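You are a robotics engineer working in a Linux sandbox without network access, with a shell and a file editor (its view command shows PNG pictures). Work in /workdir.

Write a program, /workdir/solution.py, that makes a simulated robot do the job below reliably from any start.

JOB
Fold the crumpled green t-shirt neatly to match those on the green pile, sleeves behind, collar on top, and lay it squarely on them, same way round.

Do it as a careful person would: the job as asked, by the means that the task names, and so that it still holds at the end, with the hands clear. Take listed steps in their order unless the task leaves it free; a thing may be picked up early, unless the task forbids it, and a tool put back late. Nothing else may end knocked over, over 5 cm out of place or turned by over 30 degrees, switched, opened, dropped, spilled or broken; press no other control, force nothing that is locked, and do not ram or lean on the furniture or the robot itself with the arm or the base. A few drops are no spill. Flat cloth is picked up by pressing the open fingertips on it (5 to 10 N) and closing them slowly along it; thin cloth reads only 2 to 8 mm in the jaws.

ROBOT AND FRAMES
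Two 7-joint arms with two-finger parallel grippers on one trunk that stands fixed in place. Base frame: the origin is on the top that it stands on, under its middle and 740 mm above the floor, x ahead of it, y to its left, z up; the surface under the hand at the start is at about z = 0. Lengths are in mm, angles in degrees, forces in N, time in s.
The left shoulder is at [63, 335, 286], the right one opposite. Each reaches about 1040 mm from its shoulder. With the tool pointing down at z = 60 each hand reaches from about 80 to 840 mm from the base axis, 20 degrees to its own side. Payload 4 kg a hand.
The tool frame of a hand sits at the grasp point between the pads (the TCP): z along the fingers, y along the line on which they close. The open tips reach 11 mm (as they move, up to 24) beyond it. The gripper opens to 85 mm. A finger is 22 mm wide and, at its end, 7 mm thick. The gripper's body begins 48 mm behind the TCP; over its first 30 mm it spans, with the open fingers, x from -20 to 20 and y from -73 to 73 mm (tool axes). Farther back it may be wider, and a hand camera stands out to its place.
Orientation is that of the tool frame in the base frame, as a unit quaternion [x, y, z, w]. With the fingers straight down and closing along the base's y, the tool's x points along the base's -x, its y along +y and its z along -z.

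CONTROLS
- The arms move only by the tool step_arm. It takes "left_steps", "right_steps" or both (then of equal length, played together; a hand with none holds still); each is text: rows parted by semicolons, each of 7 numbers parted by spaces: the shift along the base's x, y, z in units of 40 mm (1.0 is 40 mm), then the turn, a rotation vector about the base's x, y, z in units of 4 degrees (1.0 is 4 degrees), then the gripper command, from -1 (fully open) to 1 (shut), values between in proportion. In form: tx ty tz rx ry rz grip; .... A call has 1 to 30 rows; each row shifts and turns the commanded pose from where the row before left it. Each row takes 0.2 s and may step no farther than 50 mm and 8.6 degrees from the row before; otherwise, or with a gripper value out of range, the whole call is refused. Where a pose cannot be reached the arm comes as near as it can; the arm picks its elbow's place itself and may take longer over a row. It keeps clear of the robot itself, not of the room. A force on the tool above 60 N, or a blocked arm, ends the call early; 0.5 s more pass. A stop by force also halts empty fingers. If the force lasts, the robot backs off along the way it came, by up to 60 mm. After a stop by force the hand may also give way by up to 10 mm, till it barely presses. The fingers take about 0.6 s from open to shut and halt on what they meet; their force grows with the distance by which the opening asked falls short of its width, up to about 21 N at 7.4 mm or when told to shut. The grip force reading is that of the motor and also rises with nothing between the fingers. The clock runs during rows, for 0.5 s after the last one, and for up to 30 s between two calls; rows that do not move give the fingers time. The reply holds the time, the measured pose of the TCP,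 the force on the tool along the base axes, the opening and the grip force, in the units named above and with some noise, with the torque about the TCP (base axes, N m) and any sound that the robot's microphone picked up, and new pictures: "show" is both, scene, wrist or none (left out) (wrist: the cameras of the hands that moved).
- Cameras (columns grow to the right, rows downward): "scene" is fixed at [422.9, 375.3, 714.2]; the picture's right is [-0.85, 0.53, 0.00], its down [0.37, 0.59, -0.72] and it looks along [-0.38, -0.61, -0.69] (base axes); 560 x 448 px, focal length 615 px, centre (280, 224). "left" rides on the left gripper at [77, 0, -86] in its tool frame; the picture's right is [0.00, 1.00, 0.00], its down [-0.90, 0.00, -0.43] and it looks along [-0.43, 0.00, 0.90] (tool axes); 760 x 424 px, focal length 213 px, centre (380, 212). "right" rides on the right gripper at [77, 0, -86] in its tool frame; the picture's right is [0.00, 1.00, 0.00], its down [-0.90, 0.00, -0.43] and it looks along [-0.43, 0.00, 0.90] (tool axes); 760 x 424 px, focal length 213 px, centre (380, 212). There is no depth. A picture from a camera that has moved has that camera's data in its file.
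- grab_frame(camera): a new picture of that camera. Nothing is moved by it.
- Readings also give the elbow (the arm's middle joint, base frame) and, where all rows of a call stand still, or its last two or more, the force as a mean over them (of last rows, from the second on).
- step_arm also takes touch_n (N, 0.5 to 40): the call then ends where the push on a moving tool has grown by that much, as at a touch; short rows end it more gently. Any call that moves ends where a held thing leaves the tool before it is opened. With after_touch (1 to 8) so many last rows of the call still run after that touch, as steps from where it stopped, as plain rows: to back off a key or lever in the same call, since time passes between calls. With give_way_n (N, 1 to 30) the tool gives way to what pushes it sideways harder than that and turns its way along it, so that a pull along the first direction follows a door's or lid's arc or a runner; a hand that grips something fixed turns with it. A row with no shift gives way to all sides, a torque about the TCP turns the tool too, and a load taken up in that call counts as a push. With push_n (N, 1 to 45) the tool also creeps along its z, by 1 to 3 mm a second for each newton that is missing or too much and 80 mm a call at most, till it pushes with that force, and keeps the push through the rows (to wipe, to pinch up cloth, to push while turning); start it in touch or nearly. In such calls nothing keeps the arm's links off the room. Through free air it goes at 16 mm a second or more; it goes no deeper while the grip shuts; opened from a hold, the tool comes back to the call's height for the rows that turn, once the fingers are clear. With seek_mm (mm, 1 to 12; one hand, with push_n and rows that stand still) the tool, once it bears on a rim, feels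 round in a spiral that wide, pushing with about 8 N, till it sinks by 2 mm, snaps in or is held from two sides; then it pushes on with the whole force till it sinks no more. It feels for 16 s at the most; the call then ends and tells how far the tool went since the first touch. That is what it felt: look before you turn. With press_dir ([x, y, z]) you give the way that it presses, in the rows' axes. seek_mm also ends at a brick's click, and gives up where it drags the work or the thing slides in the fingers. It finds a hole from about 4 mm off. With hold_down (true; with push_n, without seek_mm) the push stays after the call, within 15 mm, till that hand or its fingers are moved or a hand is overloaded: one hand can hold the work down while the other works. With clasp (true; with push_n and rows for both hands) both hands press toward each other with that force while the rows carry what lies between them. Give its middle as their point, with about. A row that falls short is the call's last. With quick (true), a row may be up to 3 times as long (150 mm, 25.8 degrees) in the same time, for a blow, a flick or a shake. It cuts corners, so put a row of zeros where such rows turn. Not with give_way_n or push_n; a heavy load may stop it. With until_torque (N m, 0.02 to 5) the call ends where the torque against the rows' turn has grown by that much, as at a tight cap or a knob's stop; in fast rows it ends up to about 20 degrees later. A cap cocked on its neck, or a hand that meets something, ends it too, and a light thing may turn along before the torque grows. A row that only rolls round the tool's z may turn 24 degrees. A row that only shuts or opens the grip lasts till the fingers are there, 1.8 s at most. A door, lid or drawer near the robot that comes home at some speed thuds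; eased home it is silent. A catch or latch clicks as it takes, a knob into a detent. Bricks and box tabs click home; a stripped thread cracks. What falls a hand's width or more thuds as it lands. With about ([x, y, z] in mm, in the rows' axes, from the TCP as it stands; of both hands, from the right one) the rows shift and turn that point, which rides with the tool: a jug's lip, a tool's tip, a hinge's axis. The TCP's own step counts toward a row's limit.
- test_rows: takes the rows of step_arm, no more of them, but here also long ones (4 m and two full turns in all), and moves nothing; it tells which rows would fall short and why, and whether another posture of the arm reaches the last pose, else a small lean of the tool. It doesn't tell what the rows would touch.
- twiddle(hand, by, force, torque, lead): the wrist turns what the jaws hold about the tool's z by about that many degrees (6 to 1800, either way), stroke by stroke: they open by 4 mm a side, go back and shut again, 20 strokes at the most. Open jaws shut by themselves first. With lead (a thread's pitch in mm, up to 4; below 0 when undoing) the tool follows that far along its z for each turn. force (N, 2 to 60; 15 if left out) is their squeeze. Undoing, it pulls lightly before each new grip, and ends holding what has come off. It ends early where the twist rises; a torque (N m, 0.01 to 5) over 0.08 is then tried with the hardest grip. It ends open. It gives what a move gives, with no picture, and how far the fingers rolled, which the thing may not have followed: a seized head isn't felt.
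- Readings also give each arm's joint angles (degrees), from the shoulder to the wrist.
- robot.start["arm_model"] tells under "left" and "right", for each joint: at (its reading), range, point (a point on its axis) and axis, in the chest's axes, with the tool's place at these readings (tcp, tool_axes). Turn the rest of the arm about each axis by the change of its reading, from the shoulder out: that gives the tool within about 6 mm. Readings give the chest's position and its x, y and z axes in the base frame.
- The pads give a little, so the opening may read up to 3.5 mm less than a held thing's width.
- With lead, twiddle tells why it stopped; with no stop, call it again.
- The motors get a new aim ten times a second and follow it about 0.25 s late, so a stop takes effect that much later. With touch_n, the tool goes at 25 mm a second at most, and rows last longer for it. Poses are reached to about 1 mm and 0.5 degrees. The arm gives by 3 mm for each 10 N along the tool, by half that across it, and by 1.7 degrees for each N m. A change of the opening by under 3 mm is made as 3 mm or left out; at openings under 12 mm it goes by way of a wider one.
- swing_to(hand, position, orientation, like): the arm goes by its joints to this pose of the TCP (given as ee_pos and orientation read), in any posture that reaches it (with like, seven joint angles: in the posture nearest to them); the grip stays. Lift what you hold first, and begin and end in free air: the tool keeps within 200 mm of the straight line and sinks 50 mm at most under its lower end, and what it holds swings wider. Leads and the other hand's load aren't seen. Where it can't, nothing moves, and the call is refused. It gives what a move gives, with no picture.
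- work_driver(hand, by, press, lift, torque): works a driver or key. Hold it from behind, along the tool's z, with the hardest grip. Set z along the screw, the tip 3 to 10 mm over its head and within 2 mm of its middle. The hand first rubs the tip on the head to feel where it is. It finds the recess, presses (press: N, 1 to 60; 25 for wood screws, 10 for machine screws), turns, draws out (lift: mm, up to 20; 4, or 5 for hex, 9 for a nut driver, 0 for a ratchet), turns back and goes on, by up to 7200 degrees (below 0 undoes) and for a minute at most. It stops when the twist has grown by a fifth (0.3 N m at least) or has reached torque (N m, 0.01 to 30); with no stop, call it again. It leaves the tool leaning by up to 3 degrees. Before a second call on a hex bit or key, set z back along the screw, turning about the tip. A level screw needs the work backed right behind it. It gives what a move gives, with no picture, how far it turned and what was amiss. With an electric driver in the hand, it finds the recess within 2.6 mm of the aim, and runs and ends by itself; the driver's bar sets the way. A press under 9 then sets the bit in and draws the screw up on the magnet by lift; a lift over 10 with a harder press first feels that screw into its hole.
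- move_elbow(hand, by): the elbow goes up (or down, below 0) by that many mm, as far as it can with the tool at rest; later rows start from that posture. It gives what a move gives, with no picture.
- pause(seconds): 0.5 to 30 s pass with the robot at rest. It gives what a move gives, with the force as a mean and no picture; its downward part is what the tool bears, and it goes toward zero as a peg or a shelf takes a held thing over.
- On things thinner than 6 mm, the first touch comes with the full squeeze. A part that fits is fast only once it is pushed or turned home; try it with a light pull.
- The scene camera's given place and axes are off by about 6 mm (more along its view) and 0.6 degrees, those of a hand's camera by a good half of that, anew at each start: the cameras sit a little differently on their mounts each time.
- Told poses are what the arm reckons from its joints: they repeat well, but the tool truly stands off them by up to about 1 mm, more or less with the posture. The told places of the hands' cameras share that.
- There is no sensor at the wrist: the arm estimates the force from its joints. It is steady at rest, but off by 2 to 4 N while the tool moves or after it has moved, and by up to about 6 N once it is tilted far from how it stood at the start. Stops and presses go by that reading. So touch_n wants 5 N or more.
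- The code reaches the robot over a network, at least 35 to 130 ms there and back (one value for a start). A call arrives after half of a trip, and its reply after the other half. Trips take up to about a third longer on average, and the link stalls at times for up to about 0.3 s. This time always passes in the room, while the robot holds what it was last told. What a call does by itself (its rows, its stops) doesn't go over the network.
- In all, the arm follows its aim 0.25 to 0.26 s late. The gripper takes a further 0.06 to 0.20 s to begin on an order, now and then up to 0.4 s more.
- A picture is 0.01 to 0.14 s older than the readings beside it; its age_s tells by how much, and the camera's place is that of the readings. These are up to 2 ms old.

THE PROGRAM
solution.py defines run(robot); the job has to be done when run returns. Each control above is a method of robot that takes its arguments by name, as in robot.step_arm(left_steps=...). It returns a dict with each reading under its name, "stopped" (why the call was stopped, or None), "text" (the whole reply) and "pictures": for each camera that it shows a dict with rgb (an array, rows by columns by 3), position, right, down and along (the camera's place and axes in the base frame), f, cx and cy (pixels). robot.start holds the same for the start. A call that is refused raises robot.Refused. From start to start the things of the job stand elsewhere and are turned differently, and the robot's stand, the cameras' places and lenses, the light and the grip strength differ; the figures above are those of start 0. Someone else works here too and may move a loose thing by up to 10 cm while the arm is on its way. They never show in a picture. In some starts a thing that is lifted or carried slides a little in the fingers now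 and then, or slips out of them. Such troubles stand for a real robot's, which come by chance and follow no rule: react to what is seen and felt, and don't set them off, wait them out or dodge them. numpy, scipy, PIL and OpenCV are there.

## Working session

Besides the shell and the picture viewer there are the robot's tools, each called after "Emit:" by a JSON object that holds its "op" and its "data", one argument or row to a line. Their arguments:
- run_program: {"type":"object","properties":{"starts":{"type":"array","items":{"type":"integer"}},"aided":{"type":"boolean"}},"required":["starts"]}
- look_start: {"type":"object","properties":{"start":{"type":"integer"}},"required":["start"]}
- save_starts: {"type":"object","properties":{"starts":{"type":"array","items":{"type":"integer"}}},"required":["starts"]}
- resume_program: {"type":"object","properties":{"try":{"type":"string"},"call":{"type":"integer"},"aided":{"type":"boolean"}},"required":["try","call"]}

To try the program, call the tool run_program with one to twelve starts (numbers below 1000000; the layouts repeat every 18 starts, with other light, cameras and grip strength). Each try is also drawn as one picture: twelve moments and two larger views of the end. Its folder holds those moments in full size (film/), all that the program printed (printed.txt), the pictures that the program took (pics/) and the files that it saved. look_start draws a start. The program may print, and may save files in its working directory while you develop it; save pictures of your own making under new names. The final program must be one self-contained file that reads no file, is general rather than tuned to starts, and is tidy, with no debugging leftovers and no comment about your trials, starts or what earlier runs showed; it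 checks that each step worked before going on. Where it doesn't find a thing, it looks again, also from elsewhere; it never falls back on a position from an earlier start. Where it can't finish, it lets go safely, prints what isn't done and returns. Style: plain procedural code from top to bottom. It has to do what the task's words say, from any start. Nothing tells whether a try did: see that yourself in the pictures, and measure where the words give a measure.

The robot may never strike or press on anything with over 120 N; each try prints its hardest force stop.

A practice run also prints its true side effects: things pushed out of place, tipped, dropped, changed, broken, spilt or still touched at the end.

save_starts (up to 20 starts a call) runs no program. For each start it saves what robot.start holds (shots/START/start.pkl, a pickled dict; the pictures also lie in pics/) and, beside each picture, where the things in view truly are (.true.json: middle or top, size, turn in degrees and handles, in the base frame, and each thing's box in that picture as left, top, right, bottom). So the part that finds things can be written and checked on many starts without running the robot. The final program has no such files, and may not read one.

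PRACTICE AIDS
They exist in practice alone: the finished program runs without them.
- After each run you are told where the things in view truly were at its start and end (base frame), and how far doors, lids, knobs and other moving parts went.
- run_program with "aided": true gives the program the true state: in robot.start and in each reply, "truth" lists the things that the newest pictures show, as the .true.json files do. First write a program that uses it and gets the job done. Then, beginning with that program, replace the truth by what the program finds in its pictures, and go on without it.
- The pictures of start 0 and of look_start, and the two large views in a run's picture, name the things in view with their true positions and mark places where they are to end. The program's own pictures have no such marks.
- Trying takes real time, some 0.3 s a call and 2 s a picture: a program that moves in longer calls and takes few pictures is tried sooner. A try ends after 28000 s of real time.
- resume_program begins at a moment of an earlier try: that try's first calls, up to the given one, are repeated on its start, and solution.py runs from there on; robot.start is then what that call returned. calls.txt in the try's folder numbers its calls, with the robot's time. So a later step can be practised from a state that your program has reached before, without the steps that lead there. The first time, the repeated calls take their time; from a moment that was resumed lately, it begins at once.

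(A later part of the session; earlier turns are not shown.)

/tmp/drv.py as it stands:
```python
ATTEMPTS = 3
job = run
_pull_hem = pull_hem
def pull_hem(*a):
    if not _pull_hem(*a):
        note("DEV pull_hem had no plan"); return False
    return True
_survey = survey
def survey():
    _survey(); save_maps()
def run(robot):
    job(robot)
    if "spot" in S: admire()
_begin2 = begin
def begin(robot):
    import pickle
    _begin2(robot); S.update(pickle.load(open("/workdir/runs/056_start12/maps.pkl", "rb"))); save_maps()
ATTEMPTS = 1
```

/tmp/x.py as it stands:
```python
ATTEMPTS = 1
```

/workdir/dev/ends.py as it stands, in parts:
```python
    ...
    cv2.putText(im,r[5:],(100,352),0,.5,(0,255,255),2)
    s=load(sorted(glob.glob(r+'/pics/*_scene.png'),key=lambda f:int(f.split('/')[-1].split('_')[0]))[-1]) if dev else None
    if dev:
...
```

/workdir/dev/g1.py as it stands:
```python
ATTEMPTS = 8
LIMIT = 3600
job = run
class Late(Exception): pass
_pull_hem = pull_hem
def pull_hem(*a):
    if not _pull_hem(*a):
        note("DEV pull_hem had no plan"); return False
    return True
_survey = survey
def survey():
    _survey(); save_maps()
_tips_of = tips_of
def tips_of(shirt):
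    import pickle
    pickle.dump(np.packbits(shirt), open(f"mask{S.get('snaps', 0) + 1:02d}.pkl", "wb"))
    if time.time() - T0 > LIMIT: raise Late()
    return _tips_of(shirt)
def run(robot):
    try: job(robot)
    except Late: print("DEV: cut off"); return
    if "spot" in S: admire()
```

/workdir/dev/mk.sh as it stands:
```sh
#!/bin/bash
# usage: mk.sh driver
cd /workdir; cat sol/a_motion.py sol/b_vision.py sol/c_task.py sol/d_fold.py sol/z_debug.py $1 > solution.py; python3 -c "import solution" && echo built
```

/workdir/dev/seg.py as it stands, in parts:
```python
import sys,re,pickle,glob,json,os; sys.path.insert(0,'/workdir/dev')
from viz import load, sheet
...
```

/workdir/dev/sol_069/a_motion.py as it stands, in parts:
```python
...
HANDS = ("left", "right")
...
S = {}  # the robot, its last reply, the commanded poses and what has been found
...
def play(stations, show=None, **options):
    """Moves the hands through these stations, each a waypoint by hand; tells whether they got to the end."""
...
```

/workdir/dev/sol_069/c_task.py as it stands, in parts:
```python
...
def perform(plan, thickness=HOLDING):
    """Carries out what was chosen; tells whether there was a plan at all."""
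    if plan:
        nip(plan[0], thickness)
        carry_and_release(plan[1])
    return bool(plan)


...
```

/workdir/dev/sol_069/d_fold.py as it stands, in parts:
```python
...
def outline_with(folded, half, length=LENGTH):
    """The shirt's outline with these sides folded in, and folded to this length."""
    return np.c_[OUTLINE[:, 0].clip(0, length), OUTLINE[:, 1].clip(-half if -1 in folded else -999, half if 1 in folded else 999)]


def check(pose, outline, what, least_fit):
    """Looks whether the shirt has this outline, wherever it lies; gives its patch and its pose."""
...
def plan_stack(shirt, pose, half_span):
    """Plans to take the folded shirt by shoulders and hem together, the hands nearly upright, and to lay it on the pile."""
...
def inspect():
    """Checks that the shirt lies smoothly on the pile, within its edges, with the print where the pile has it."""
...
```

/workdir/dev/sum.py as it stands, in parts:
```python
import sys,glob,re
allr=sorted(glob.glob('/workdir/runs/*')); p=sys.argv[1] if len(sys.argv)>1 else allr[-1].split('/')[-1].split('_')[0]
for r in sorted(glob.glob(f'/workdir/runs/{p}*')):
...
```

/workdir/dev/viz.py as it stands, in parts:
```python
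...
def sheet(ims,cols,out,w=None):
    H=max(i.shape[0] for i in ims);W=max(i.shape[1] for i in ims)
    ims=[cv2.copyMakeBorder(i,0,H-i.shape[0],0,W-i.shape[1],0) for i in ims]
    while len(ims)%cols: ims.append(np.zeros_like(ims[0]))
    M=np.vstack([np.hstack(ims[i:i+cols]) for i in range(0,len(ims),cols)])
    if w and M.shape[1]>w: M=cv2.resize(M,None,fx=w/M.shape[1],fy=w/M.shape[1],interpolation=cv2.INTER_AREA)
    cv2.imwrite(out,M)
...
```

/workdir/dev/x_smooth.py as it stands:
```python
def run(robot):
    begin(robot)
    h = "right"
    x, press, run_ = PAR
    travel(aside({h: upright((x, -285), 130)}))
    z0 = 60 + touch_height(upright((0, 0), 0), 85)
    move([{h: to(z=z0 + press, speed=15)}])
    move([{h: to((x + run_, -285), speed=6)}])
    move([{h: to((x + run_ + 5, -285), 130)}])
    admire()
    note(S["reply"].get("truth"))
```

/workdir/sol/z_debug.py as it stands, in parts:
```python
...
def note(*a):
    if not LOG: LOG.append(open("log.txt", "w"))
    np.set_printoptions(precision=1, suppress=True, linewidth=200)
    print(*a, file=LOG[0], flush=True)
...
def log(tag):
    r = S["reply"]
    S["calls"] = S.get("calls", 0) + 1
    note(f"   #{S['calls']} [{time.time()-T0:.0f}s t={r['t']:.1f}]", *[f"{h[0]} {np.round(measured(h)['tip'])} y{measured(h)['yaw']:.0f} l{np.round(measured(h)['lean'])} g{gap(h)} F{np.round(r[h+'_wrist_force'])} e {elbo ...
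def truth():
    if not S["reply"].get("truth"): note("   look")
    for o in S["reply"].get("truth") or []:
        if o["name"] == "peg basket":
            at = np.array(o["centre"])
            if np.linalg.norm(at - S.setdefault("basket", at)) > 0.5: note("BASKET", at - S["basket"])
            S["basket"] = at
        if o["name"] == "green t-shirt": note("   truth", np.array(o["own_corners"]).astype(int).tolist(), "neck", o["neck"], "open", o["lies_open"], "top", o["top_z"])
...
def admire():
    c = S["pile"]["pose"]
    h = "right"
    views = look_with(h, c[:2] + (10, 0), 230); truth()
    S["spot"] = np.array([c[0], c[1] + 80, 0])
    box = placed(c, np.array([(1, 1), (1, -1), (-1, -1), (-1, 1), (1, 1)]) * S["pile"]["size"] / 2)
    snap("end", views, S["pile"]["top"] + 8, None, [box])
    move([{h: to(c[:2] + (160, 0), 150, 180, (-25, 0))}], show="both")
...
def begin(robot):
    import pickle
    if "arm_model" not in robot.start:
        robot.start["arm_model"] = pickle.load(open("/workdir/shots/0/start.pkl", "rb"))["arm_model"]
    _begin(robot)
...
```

View /workdir/v/a.png

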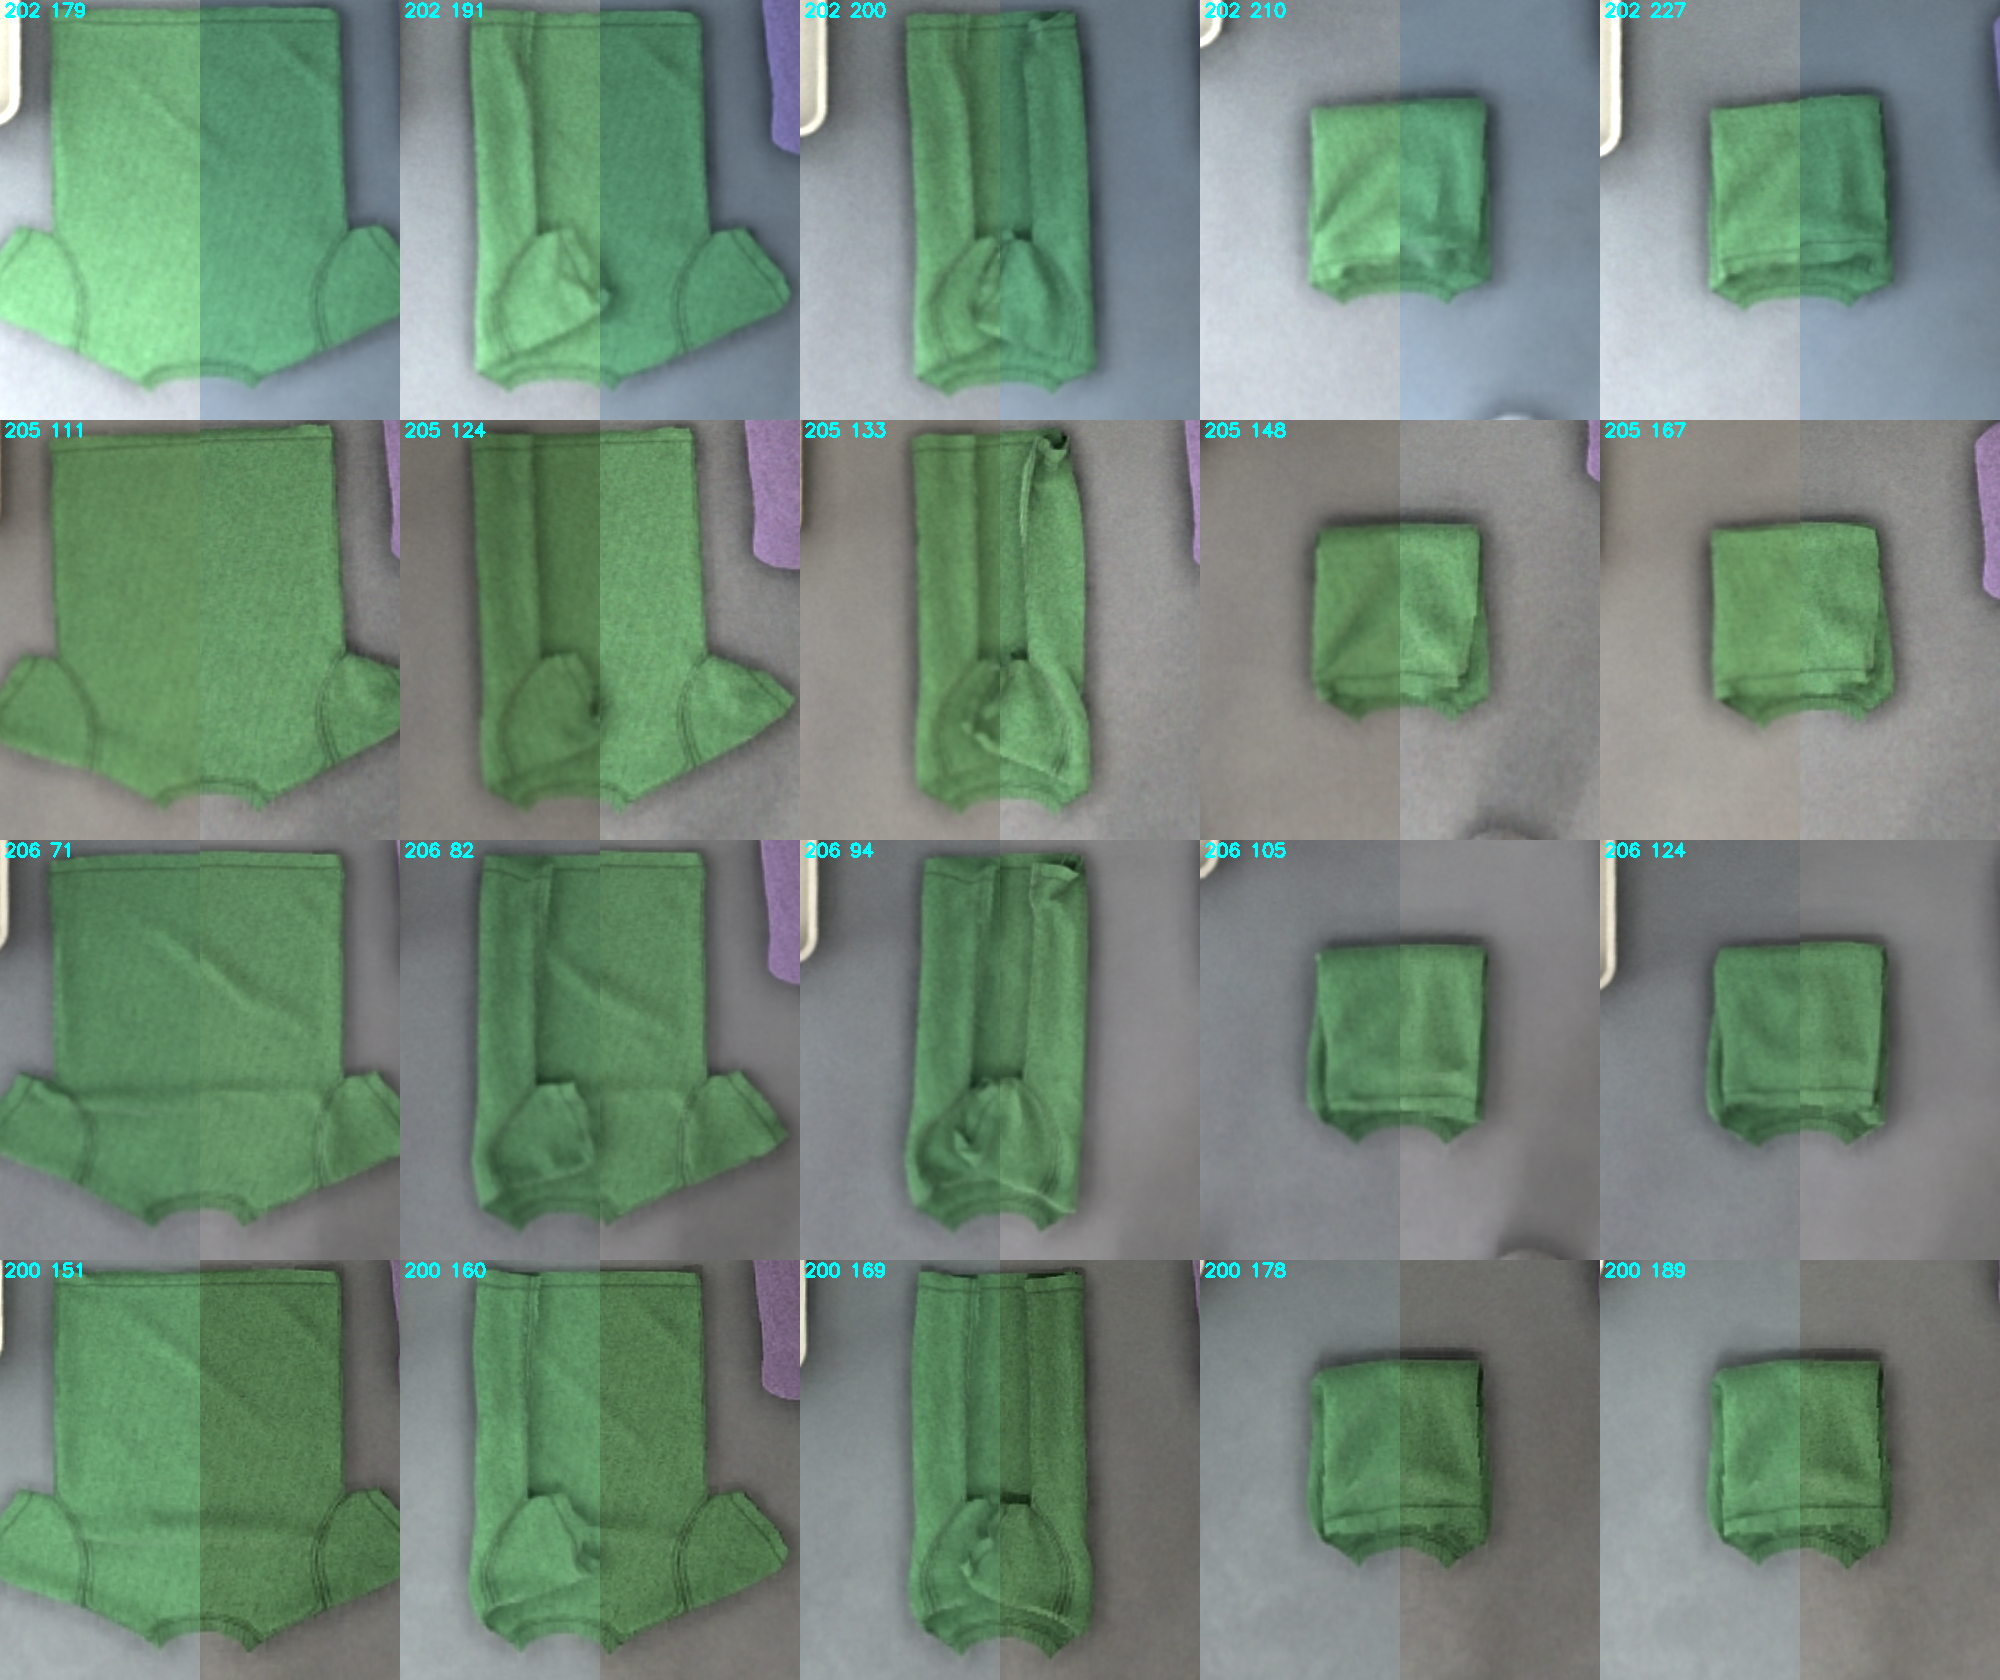

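```bash
cd /workdir; cat dev/x_stack.py dev/res.sh dev/xs.sh; for n in 202 205 206; do echo == $n; awk '/CHECK the folded/{b=""} {b=b"\n"$0} END{print b}' runs/069_start$n/log.txt | grep -v test_rows | sed 's/ F\[[^]]*\] e [-0-9]*//g' | cut -c1-200 | head -16; done; tail -30 runs/069_start206/calls.txt | tr '\n' ';'
```

```text
_cr = carry_and_release
def carry_and_release(stations):
    carry(stations[:-4])
    S["let go"] = []
    play([dict.fromkeys(HANDS, to())], show="wrist"); truth()
    play(stations[-4:-2], show="wrist"); truth()
    play(stations[-2:])
def run(robot):
    begin(robot)
    try:
        stack(np.array([326.9,-206,-5.7])); inspect()
    except Trouble as e: note("TROUBLE", e)
    admire()
#!/bin/bash
# usage: res.sh RUN [extra driver]  -> solution.py that goes on with RUN's maps
cd /workdir; cat dev/g1.py > /tmp/drv.py; cat >> /tmp/drv.py <<EOT
_begin2 = begin
def begin(robot):
    import pickle
    _begin2(robot); S.update(pickle.load(open("/workdir/runs/$1/maps.pkl", "rb"))); save_maps()
EOT
[ -n "$2" ] && cat $2 >> /tmp/drv.py
dev/mk.sh /tmp/drv.py
#!/bin/bash
cd /workdir; (cat dev/x_smooth.py; echo "PAR = ($1)") > /tmp/x.py; dev/res.sh 056_start12 /tmp/x.py
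== 202

CHECK the folded shirt [ 332.2 -216.2    0.7] 0.97 0.943 50:-90/88 110:-89/87 180:-84/86 u 0/211
   chosen 224 -16 26 [(271, array([ 4.6, -9.9])), (271, array([ 4.4, 10.1]))]
   #162 [2001s t=534.3] l [ 371. -144.  103.] y270 l[  4. -10.] g85.3 j 70 39 24 90 -25 46 -126 | r [ 372. -283.  101.] y271 l[ 5. 10.] g81.2 j -26 18 -28 130 -4 29 93 |
   #163 [2002s t=536.1] l [ 370. -145.   35.] y270 l[  4. -10.] g85.3 j 68 45 21 93 -29 37 -122 | r [ 372. -282.   34.] y271 l[ 4. 10.] g81.2 j -20 29 -22 135 2 13 90 |
   #164 [2009s t=538.3] l [ 371. -144.   -4.] y270 l[  4. -10.] g85.3 j 67 48 18 94 -31 32 -120 | r [ 373. -283.   -5.] y271 l[ 5. 10.] g81.6 j -16 36 -18 136 3 5 89 |
   #165 [2034s t=541.6] l [ 410. -145.   12.] y270 l[  4. -10.] g7.6 j 64 49 20 89 -30 37 -119 | r [ 412. -282.   11.] y271 l[ 5. 10.] g8.0 j -16 35 -19 129 4 14 88 |
   #166 [2079s t=548.3] l [ 193. -562.  248.] y254 l[-10. -45.] g7.6 j 76 61 9 31 -37 50 -135 | r [ 192. -700.  240.] y266 l[-13.   0.] g7.6 j -62 19 -2 93 12 75 142 |
   #167 [2111s t=552.6] l [ 309. -563.   89.] y261 l[-19. -56.] g7.6 j 59 79 -10 31 -56 42 -104 | r [ 311. -698.   79.] y270 l[-28.   0.] g7.6 j -43 47 -2 82 20 73 122 |
   #168 [2127s t=556.0] l [ 365. -562.  175.] y261 l[  2. -50.] g35.6 j 67 68 10 32 -43 38 -125 | r [ 364. -700.  162.] y271 l[-11.   0.] g36.4 j -50 36 -8 81 12 72 129 |
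   #169 [2131s t=561.9] l [343. 337. 303.] y179 l[0. 1.] g85.3 j 32 -5 30 107 3 77 -2 | r [ 332. -633.  133.] y180 l[-0.  0.] g85.3 j -40 24 11 107 -6 50 54 |
   #170 [2147s t=565.7] l [343. 337. 303.] y179 l[0. 1.] g85.3 j 32 -5 30 107 3 77 -2 | r [ 359. -633.  133.] y180 l[0. 0.] g85.3 j -38 26 10 104 -6 51 52 |
   #171 [2152s t=568.3] l [342. 337. 303.] y179 l[0. 1.] g85.3 j 32 -5 30 107 4 77 -2 | r [ 294. -588.  291.] y180 l[0. 0.] g85.3 j -38 6 12 99 -1 76 50 |
   #172 [2154s t=570.1] l [342. 337. 303.] y179 l[0. 1.] g85.3 j 32 -5 30 107 4 77 -2 | r [ 295. -678.  292.] y180 l[0. 0.] g85.3 j -45 16 16 87 -4 78 61 |
print height 95 0.9553380687469719
INSPECT 95 58 563 564 overhang 9 shift [ -5.2 -15.5] creased 0.0
== 205

CHECK the folded shirt [ 333.  -239.8    3. ] 0.95 0.932 50:-87/89 110:-84/86 180:-82/85 u 3/204
   chosen 180 -16 26 [(273, array([ 6.8, -9.7])), (273, array([ 5.5, 10.3]))]
   #116 [1356s t=378.8] l [ 364. -168.  102.] y273 l[ 7. -9.] g57.4 j 75 40 28 88 -25 46 -132 | r [ 369. -304.  101.] y273 l[ 6. 10.] g60.4 j -29 17 -26 132 -7 28 103 |
   #117 [1357s t=379.7] l [ 364. -168.   34.] y273 l[ 6. -9.] g57.4 j 73 46 24 91 -29 37 -129 | r [ 368. -304.   33.] y273 l[ 6. 11.] g60.4 j -24 29 -22 136 -3 12 101 |
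   #118 [1366s t=381.6] l [ 364. -168.    3.] y273 l[ 6. -9.] g57.4 j 72 49 22 92 -30 33 -127 | r [ 369. -304.    0.] y273 l[ 6. 10.] g60.4 j -22 35 -19 138 -1 4 101 |
   #119 [1390s t=384.2] l [ 391. -166.   18.] y273 l[ 7. -9.] g6.5 j 70 49 23 89 -30 36 -126 | r [ 396. -303.   16.] y273 l[ 6. 10.] g6.8 j -21 33 -19 132 -1 11 100 |
   #120 [1441s t=391.0] l [ 226. -562.  258.] y258 l[ -5. -46.] g6.5 j 77 60 16 32 -40 49 -136 | r [ 223. -697.  249.] y268 l[-9. -0.] g6.8 j -60 18 0 92 8 75 145 |
   #121 [1478s t=395.4] l [ 325. -563.   89.] y263 l[-18. -58.] g6.5 j 58 80 -10 31 -58 40 -102 | r [ 322. -698.   77.] y269 l[-27.   0.] g6.5 j -41 48 1 81 18 74 123 |
   #122 [1493s t=398.0] l [ 380. -562.  171.] y263 l[  4. -51.] g36.1 j 67 69 12 32 -44 36 -125 | r [ 377. -699.  162.] y270 l[-11.  -0.] g35.7 j -47 36 -5 80 11 73 128 |
   #123 [1498s t=403.8] l [343. 335. 302.] y180 l[0. 0.] g85.1 j 35 -5 33 107 3 77 -3 | r [ 330. -630.  132.] y180 l[ 0. -0.] g85.1 j -37 23 15 108 -8 50 56 |
   #124 [1518s t=407.6] l [343. 335. 302.] y180 l[0. 0.] g85.1 j 35 -5 33 107 3 77 -3 | r [ 358. -631.  133.] y180 l[ 0. -0.] g85.1 j -35 25 15 105 -8 51 53 |
   #125 [1521s t=410.1] l [342. 335. 302.] y180 l[0. 0.] g85.1 j 35 -6 33 107 3 77 -3 | r [ 292. -585.  291.] y180 l[ 0. -0.] g85.1 j -33 5 16 100 -1 75 50 |
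   #126 [1523s t=411.1] l [342. 335. 302.] y180 l[0. 0.] g85.1 j 35 -6 33 107 3 77 -3 | r [ 292. -675.  291.] y180 l[0. 0.] g85.1 j -41 15 20 88 -5 78 62 |
   #127 [1524s t=412.8] l [342. 335. 302.] y180 l[0. 0.] g85.1 j 35 -6 33 107 3 77 -3 | r [ 292. -674.  290.] y180 l[-0.  0.] g85.1 j -56 15 0 87 0 78 56 |
print height 98 0.9546722891552255
== 206

CHECK the folded shirt [ 327.8 -203.4   -1. ] 0.96 0.938 50:-86/88 110:-87/85 180:-83/85 u 1/203
   chosen 84 -16 26 [(269, array([  6. , -10.1])), (269, array([5.7, 9.9]))]
   #85 [1068s t=294.6] l [ 365. -133.  101.] y269 l[  7. -10.] g58.1 j 73 37 26 96 -26 41 -124 | r [ 357. -271.  101.] y269 l[ 6. 10.] g65.1 j -21 15 -26 134 -6 26 91 |
   #86 [1069s t=295.6] l [ 364. -133.   34.] y269 l[  6. -10.] g58.1 j 70 43 22 99 -30 31 -120 | r [ 357. -272.   32.] y269 l[ 6. 10.] g65.1 j -15 28 -20 139 -1 9 87 |
   #87 [1082s t=297.7] l [ 364. -133.    2.] y269 l[  7. -10.] g58.3 j 69 46 19 100 -32 27 -118 | r [ 357. -272.   -1.] y269 l[ 6. 10.] g65.1 j -12 34 -17 140 1 0 87 |
   #88 [1121s t=300.8] l [ 390. -134.   16.] y269 l[  6. -10.] g8.1 j 67 46 21 96 -31 31 -117 | r [ 388. -272.   15.] y269 l[ 6. 10.] g7.3 j -14 33 -18 134 1 8 87 |
   #89 [1187s t=307.6] l [ 248. -562.  252.] y259 l[  0. -47.] g7.6 j 79 59 18 35 -37 44 -138 | r [ 250. -700.  244.] y271 l[-6. -0.] g7.3 j -60 19 -2 91 6 73 148 |
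   #90 [1239s t=312.3] l [ 321. -562.   83.] y263 l[-17. -57.] g7.3 j 58 79 -10 33 -57 39 -103 | r [ 322. -700.   76.] y271 l[-28.  -1.] g7.3 j -41 48 1 81 19 73 123 |
   #91 [1262s t=315.1] l [ 376. -561.  169.] y263 l[  4. -51.] g36.5 j 68 68 13 34 -46 36 -124 | r [ 377. -699.  160.] y271 l[-11.  -0.] g35.6 j -47 36 -5 80 11 72 129 |
   #92 [1267s t=320.4] l [342. 336. 300.] y180 l[-0. -1.] g84.8 j 33 -5 32 107 2 77 -1 | r [ 330. -631.  130.] y181 l[-0.  0.] g85.3 j -37 24 15 108 -8 49 57 |
   #93 [1291s t=324.4] l [342. 335. 300.] y180 l[-0. -1.] g84.8 j 33 -5 32 107 2 77 -1 | r [ 357. -632.  130.] y181 l[-0. -0.] g85.3 j -35 26 14 104 -8 51 54 |
   #94 [1295s t=326.3] l [342. 335. 300.] y180 l[-0. -1.] g84.8 j 33 -5 32 107 2 77 -1 | r [ 292. -587.  293.] y180 l[ 0. -0.] g85.3 j -34 5 16 99 -1 75 50 |
   #95 [1296s t=327.4] l [342. 335. 300.] y180 l[-0. -1.] g84.8 j 33 -5 32 107 2 77 -1 | r [ 291. -677.  292.] y180 l[-0.  0.] g85.3 j -41 16 20 87 -5 78 62 |
   #96 [1298s t=329.1] l [342. 335. 300.] y180 l[-0. -1.] g84.8 j 33 -5 32 107 2 77 -1 | r [ 291. -677.  292.] y180 l[-0. -0.] g85.3 j -55 15 2 87 0 78 57 |
print height 84 0.9377129841151791
80 251.3 s step_arm;81 253.8 s swing_to;82 256.8 s step_arm;83 257.7 s step_arm;84 259.5 s step_arm;85 260.7 s step_arm;86 264.0 s step_arm;87 264.7 s test_rows;88 267.8 s step_arm;89 268.8 s step_arm;90 270.7 s step_arm;91 273.3 s step_arm;92 275.7 s step_arm;93 278.1 s step_arm;94 281.2 s step_arm;95 291.5 s test_rows;96 294.6 s step_arm;97 295.6 s step_arm;98 297.7 s step_arm;99 300.8 s step_arm;100 307.6 s step_arm;101 312.3 s step_arm;102 315.1 s step_arm;103 320.4 s step_arm;104 324.4 s step_arm;105 326.3 s step_arm;106 327.4 s step_arm;107 329.1 s swing_to;108 331.2 s step_arm;109 332.8 s step_arm;
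```

```bash
cd /workdir; cat > dev/x_far.py <<'E'
ERR = dict(zip(HANDS, np.array([float(x) for x in __import__("re").search(r'mount errors \d+ \[(.*?)\]', open("/workdir/runs/" + RUN + "/log.txt").read()).group(1).split()]).reshape(2, 6)))
def carry_and_release(stations):
    for a, b in ((0, 4), (4, -11), (-11, -8), (-8, -4)):
        play(stations[a:b], show="both" if WATCH else None)
    play(stations[-4:]); truth()
def run(robot):
    begin(robot); S["mount errors"] = ERR; S["pile height"] = 60.0
    length, half = S["pile"]["size"] * (1, 0.5)
    try:
        shirt, pose = check(np.array([327.8, -203.4, -1]), outline_with((1, -1), half, length + 8), "the folded shirt", 0.85)
        perform(plan_stack(shirt, pose, 68), 4.5); inspect()
    except Trouble as e: note("TROUBLE", e)
    admire()
E
cat > dev/xf.sh <<'E'
#!/bin/bash
cd /workdir; (echo "RUN='069_start206'; WATCH=${1:-True}"; cat dev/x_far.py $2) > /tmp/x.py; dev/res.sh 069_start206 /tmp/x.py
E
chmod +x dev/xf.sh; dev/xf.sh
```

```text
built
```

Emit:
{"op": "resume_program", "data": {
  "try": "069_start206",
  "call": 94,
  "aided": true
}}

```text
start 206: the program ran to its end; ended at 328 s after 15 calls; force stops 0; side effects: none; picture: runs/070_start206/film.png
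truly, at the start (base frame, mm): green t-shirt middle [268.0, -318.0, 22.0], its own corners (two of the hem, then the upper outer ends) [[200.0, -342.0, 17.0], [213.0, -313.0, 2.0], [262.0, -346.0, 1.0], [253.0, -203.0, 1.0]], the middle of its top edge [306.0, -315.0, 4.0], 23% lying open; peg basket middle [575.0, 60.0, 25.0], turned -90.0 degrees; folded purple t-shirt middle [554.0, -496.0, 30.0], turned -89.0 degrees; folded purple t-shirt middle [560.0, -502.0, 10.0], turned -91.0 degrees; folded green t-shirt middle [284.0, -632.0, 51.0], turned -90.0 degrees; folded green t-shirt middle [279.0, -631.0, 30.0], turned -89.0 degrees; folded green t-shirt middle [285.0, -637.0, 10.0], turned -91.0 degrees
truly, at the end (base frame, mm): green t-shirt middle [290.0, -628.0, 76.0], its own corners (two of the hem, then the upper outer ends) [[374.0, -609.0, 72.0], [372.0, -664.0, 73.0], [313.0, -599.0, 85.0], [324.0, -653.0, 72.0]], the middle of its top edge [359.0, -633.0, 71.0], 24% lying open; folded green t-shirt middle [284.0, -632.0, 51.0], turned -90.0 degrees; folded purple t-shirt middle [554.0, -496.0, 30.0], turned -89.0 degrees; folded green t-shirt middle [279.0, -631.0, 30.0], turned -89.0 degrees; folded green t-shirt middle [285.0, -637.0, 10.0], turned -91.0 degrees; folded purple t-shirt middle [560.0, -502.0, 10.0], turned -91.0 degrees; guest tray middle [305.0, 280.0, 13.0], turned -90.0 degrees; guest soap middle [315.0, 492.0, 26.0], turned -94.0 degrees; guest soap middle [225.0, 460.0, 26.0], turned -99.0 degrees; guest soap middle [225.0, 524.0, 26.0], turned -89.0 degrees; guest soap middle [315.0, 556.0, 26.0], turned -84.0 degrees; guest soap middle [225.0, 588.0, 26.0], turned -79.0 degrees
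```

```bash
cd /workdir; ls runs/070*/pics | grep png | tail -30 | tr '\n' ' '; grep -v "^   #" runs/070*/log.txt | cut -c1-200
```

```text
125_left.png 125_right.png 126_left.png 126_right.png 134_left.png 134_right.png 134_scene.png 135_left.png 135_right.png 135_scene.png 136_left.png 136_right.png 136_scene.png 137_left.png 137_right.png 137_scene.png 139_left.png 139_right.png 140_right.png 141_left.png 141_right.png 142_right.png 142_scene.png    truth [[373, -186, 7], [362, -238, 12], [416, -171, 11], [403, -234, 12]] neck [342.0, -209.0, 3.0] open 0.29 top 40.0
CHECK the folded shirt [ 330.3 -203.    -1. ] 0.97 0.947 50:-86/88 110:-85/85 180:-84/84 u -1/203
   chosen 72 -16 26 [(269, array([  5.7, -10.1])), (269, array([5.6, 9.9]))]
   truth [[374, -609, 72], [372, -664, 73], [313, -599, 85], [324, -653, 72]] neck [359.0, -633.0, 71.0] open 0.24 top 102.0
print height 84 0.9396770201360191
INSPECT 84 57 509 535 overhang 4 shift [ -4.7 -10.7] creased 0.0
   truth [[374, -609, 72], [372, -664, 73], [313, -599, 85], [324, -653, 72]] neck [359.0, -633.0, 71.0] open 0.24 top 102.0
```

```bash
cd /workdir; cat > dev/far.py <<'E'
import sys; sys.path.insert(0,'/workdir/dev')
from viz import *
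r=sorted(glob.glob('/workdir/runs/*'))[-1]
fs=sorted(glob.glob(r+'/pics/*_scene.png'))[1:]; ims=[]
for cam in ('scene','left','right'):
  for f in fs:
    g=f.replace('scene',cam)
    im=cv2.imread(g) if os.path.exists(g) else np.zeros((400,400,3),np.uint8)
    im=im[:,180:580] if cam!='scene' else im[:,80:480]
    ims.append(cv2.convertScaleAbs(im,alpha=1.3))
sheet(ims,len(fs),'/workdir/v/a.png')
E
python3 dev/far.py
```

```text
(no output)
```

View /workdir/v/a.png

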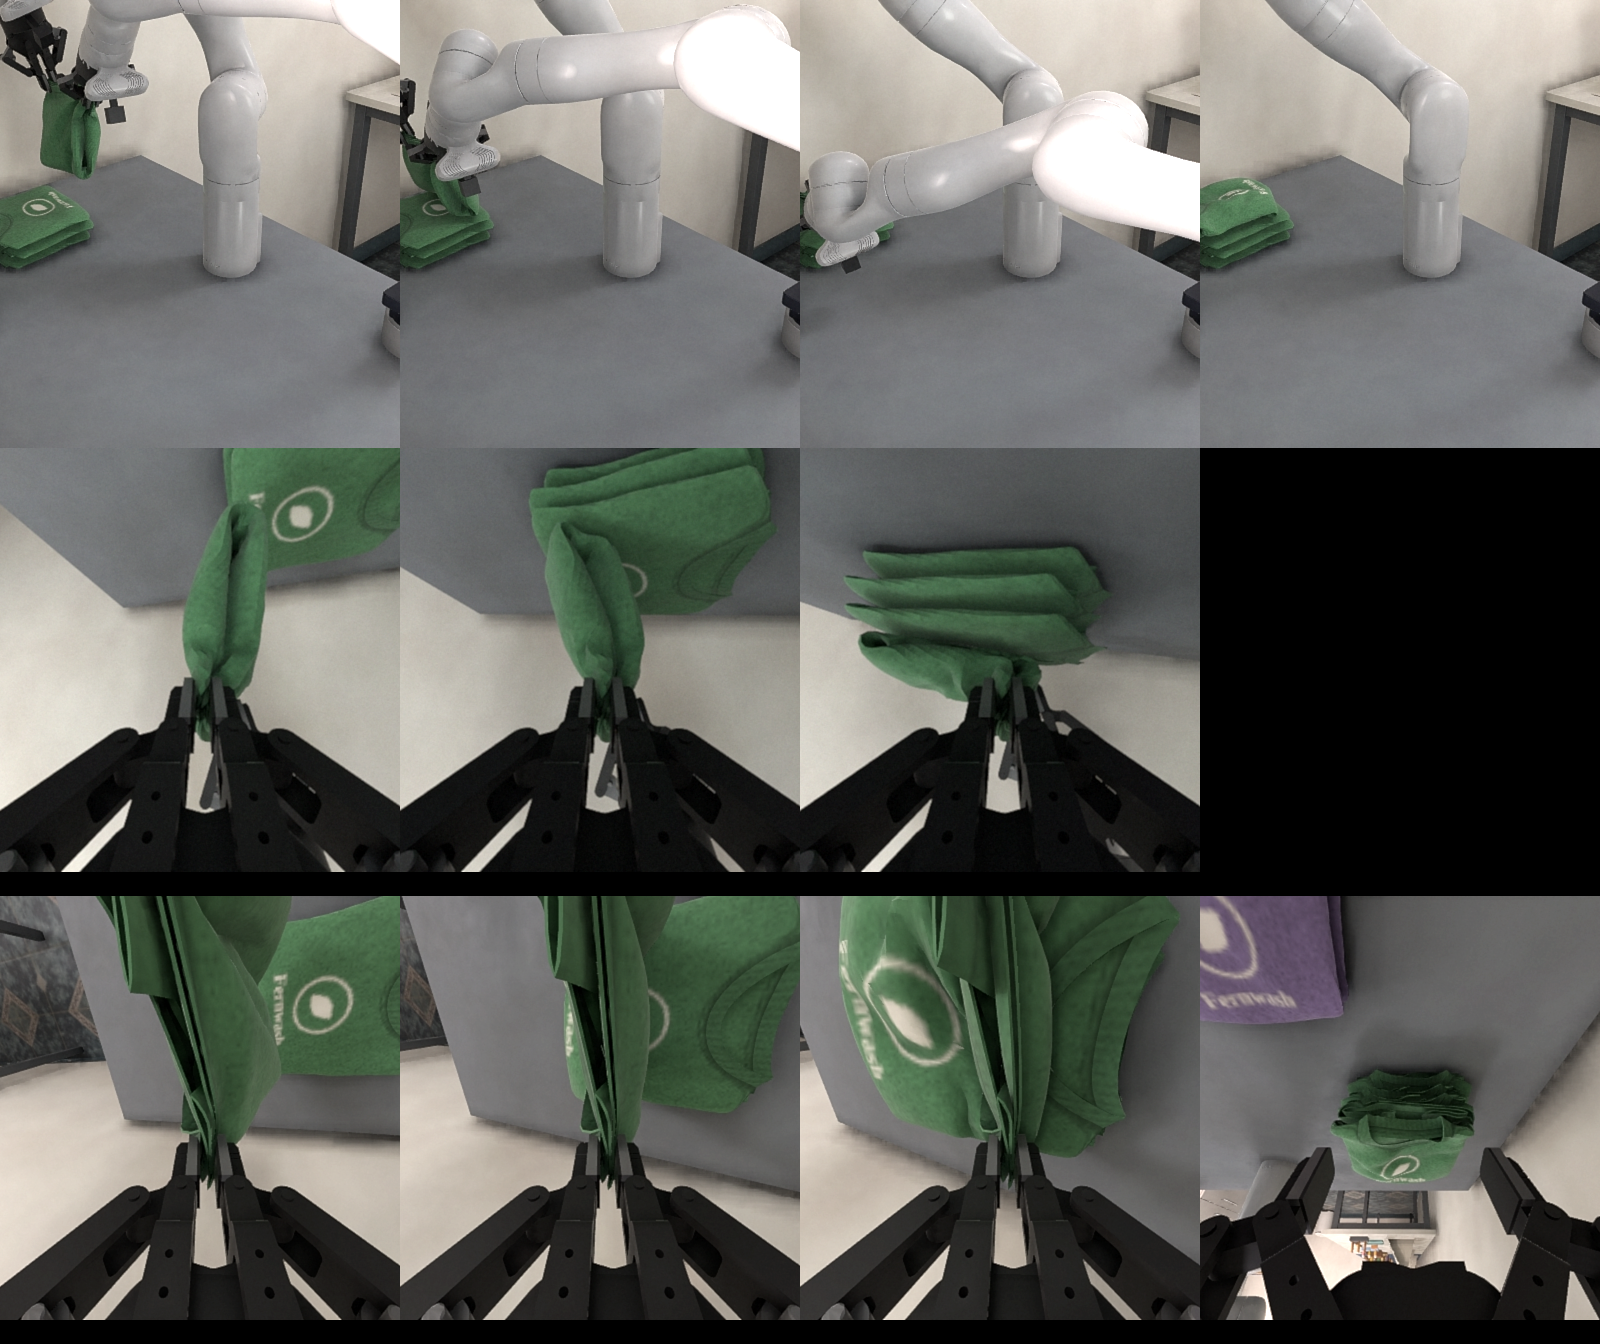

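```bash
cd /workdir; ls; ls sol dev; wc -l sol/*; cat dev/final.py; cat dev/xf.sh; cat dev/x_far.py
```

```text
cache
dev
pics
runs
shots
sol
solution.py
start0
v
dev:
at.py
base.py
cal.py
e1.py
e10.py
e11.py
e12.py
e13.py
e14.py
e15.py
e16.py
e2.py
e3.py
e4.py
e5.py
e6.py
e7.py
e8.py
e9.py
end.py
ends.py
f1.py
f2.py
f3.py
f4.py
f5.py
f6.py
f7.py
f8.py
fake.py
far.py
final.py
final_066.py
g1.py
gaps.py
h1.py
h2.py
hems.py
ik0.py
last.py
lg.sh
mk.sh
raw.py
res.sh
seg.py
show.py
show.sh
snaps.py
sol_042
sol_064
sol_069
sub.py
sum.py
t1.py
t10.py
t11.py
t12.py
t13.py
t14.py
t15.py
t16.py
t17.py
t2.py
t20.py
t21.py
t22.py
t23.py
t24.py
t25.py
t26.py
t3.py
t4.py
t5.py
t6.py
t7.py
t8.py
t9.py
viz.py
x_cal.py
x_far.py
x_flip.py
x_grip.py
x_half.py
x_probe.py
x_smooth.py
x_stack.py
xf.sh
xg.sh
xs.sh

sol:
a_motion.py
b_vision.py
c_task.py
d_fold.py
z_debug.py
  422 sol/a_motion.py
  390 sol/b_vision.py
  466 sol/c_task.py
  267 sol/d_fold.py
   86 sol/z_debug.py
 1631 total
"""builds the tidy single file from sol/"""
import re,sys
src="".join(open(f"/workdir/sol/{n}.py").read() for n in ("a_motion","b_vision","c_task","d_fold"))
src=re.sub(r"    for h in poses:\n        off = .*\n        if off > 25: note.*\n","",src)
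out=[]
for l in src.split("\n"):
    s=l.strip()
    if re.match(r"(note|log|snap|truth)\(",s) or re.match(r"if .*: note\(",s) or s.startswith('S["predicted"]') or s.endswith("# dev"): continue
    out.append(l.replace(".Refused as e:",".Refused:"))
src="\n".join(out).rstrip()+"\n"
open(sys.argv[1] if len(sys.argv)>1 else "/workdir/solution.py","w").write(src)
compile(src,"x","exec")
assert not re.search(r"\b(note|log|snap|truth)\((?!cv2)",src.replace("np.log(","")), re.findall(r".*\b(?:note|log|snap|truth)\(.*",src)
print("final",len(src.split("\n")),"lines")
#!/bin/bash
cd /workdir; (echo "RUN='069_start206'; WATCH=${1:-True}"; cat dev/x_far.py $2) > /tmp/x.py; dev/res.sh 069_start206 /tmp/x.py
ERR = dict(zip(HANDS, np.array([float(x) for x in __import__("re").search(r'mount errors \d+ \[(.*?)\]', open("/workdir/runs/" + RUN + "/log.txt").read()).group(1).split()]).reshape(2, 6)))
def carry_and_release(stations):
    for a, b in ((0, 4), (4, -11), (-11, -8), (-8, -4)):
        play(stations[a:b], show="both" if WATCH else None)
    play(stations[-4:]); truth()
def run(robot):
    begin(robot); S["mount errors"] = ERR; S["pile height"] = 60.0
    length, half = S["pile"]["size"] * (1, 0.5)
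    try:
        shirt, pose = check(np.array([327.8, -203.4, -1]), outline_with((1, -1), half, length + 8), "the folded shirt", 0.85)
        perform(plan_stack(shirt, pose, 68), 4.5); inspect()
    except Trouble as e: note("TROUBLE", e)
    admire()
```

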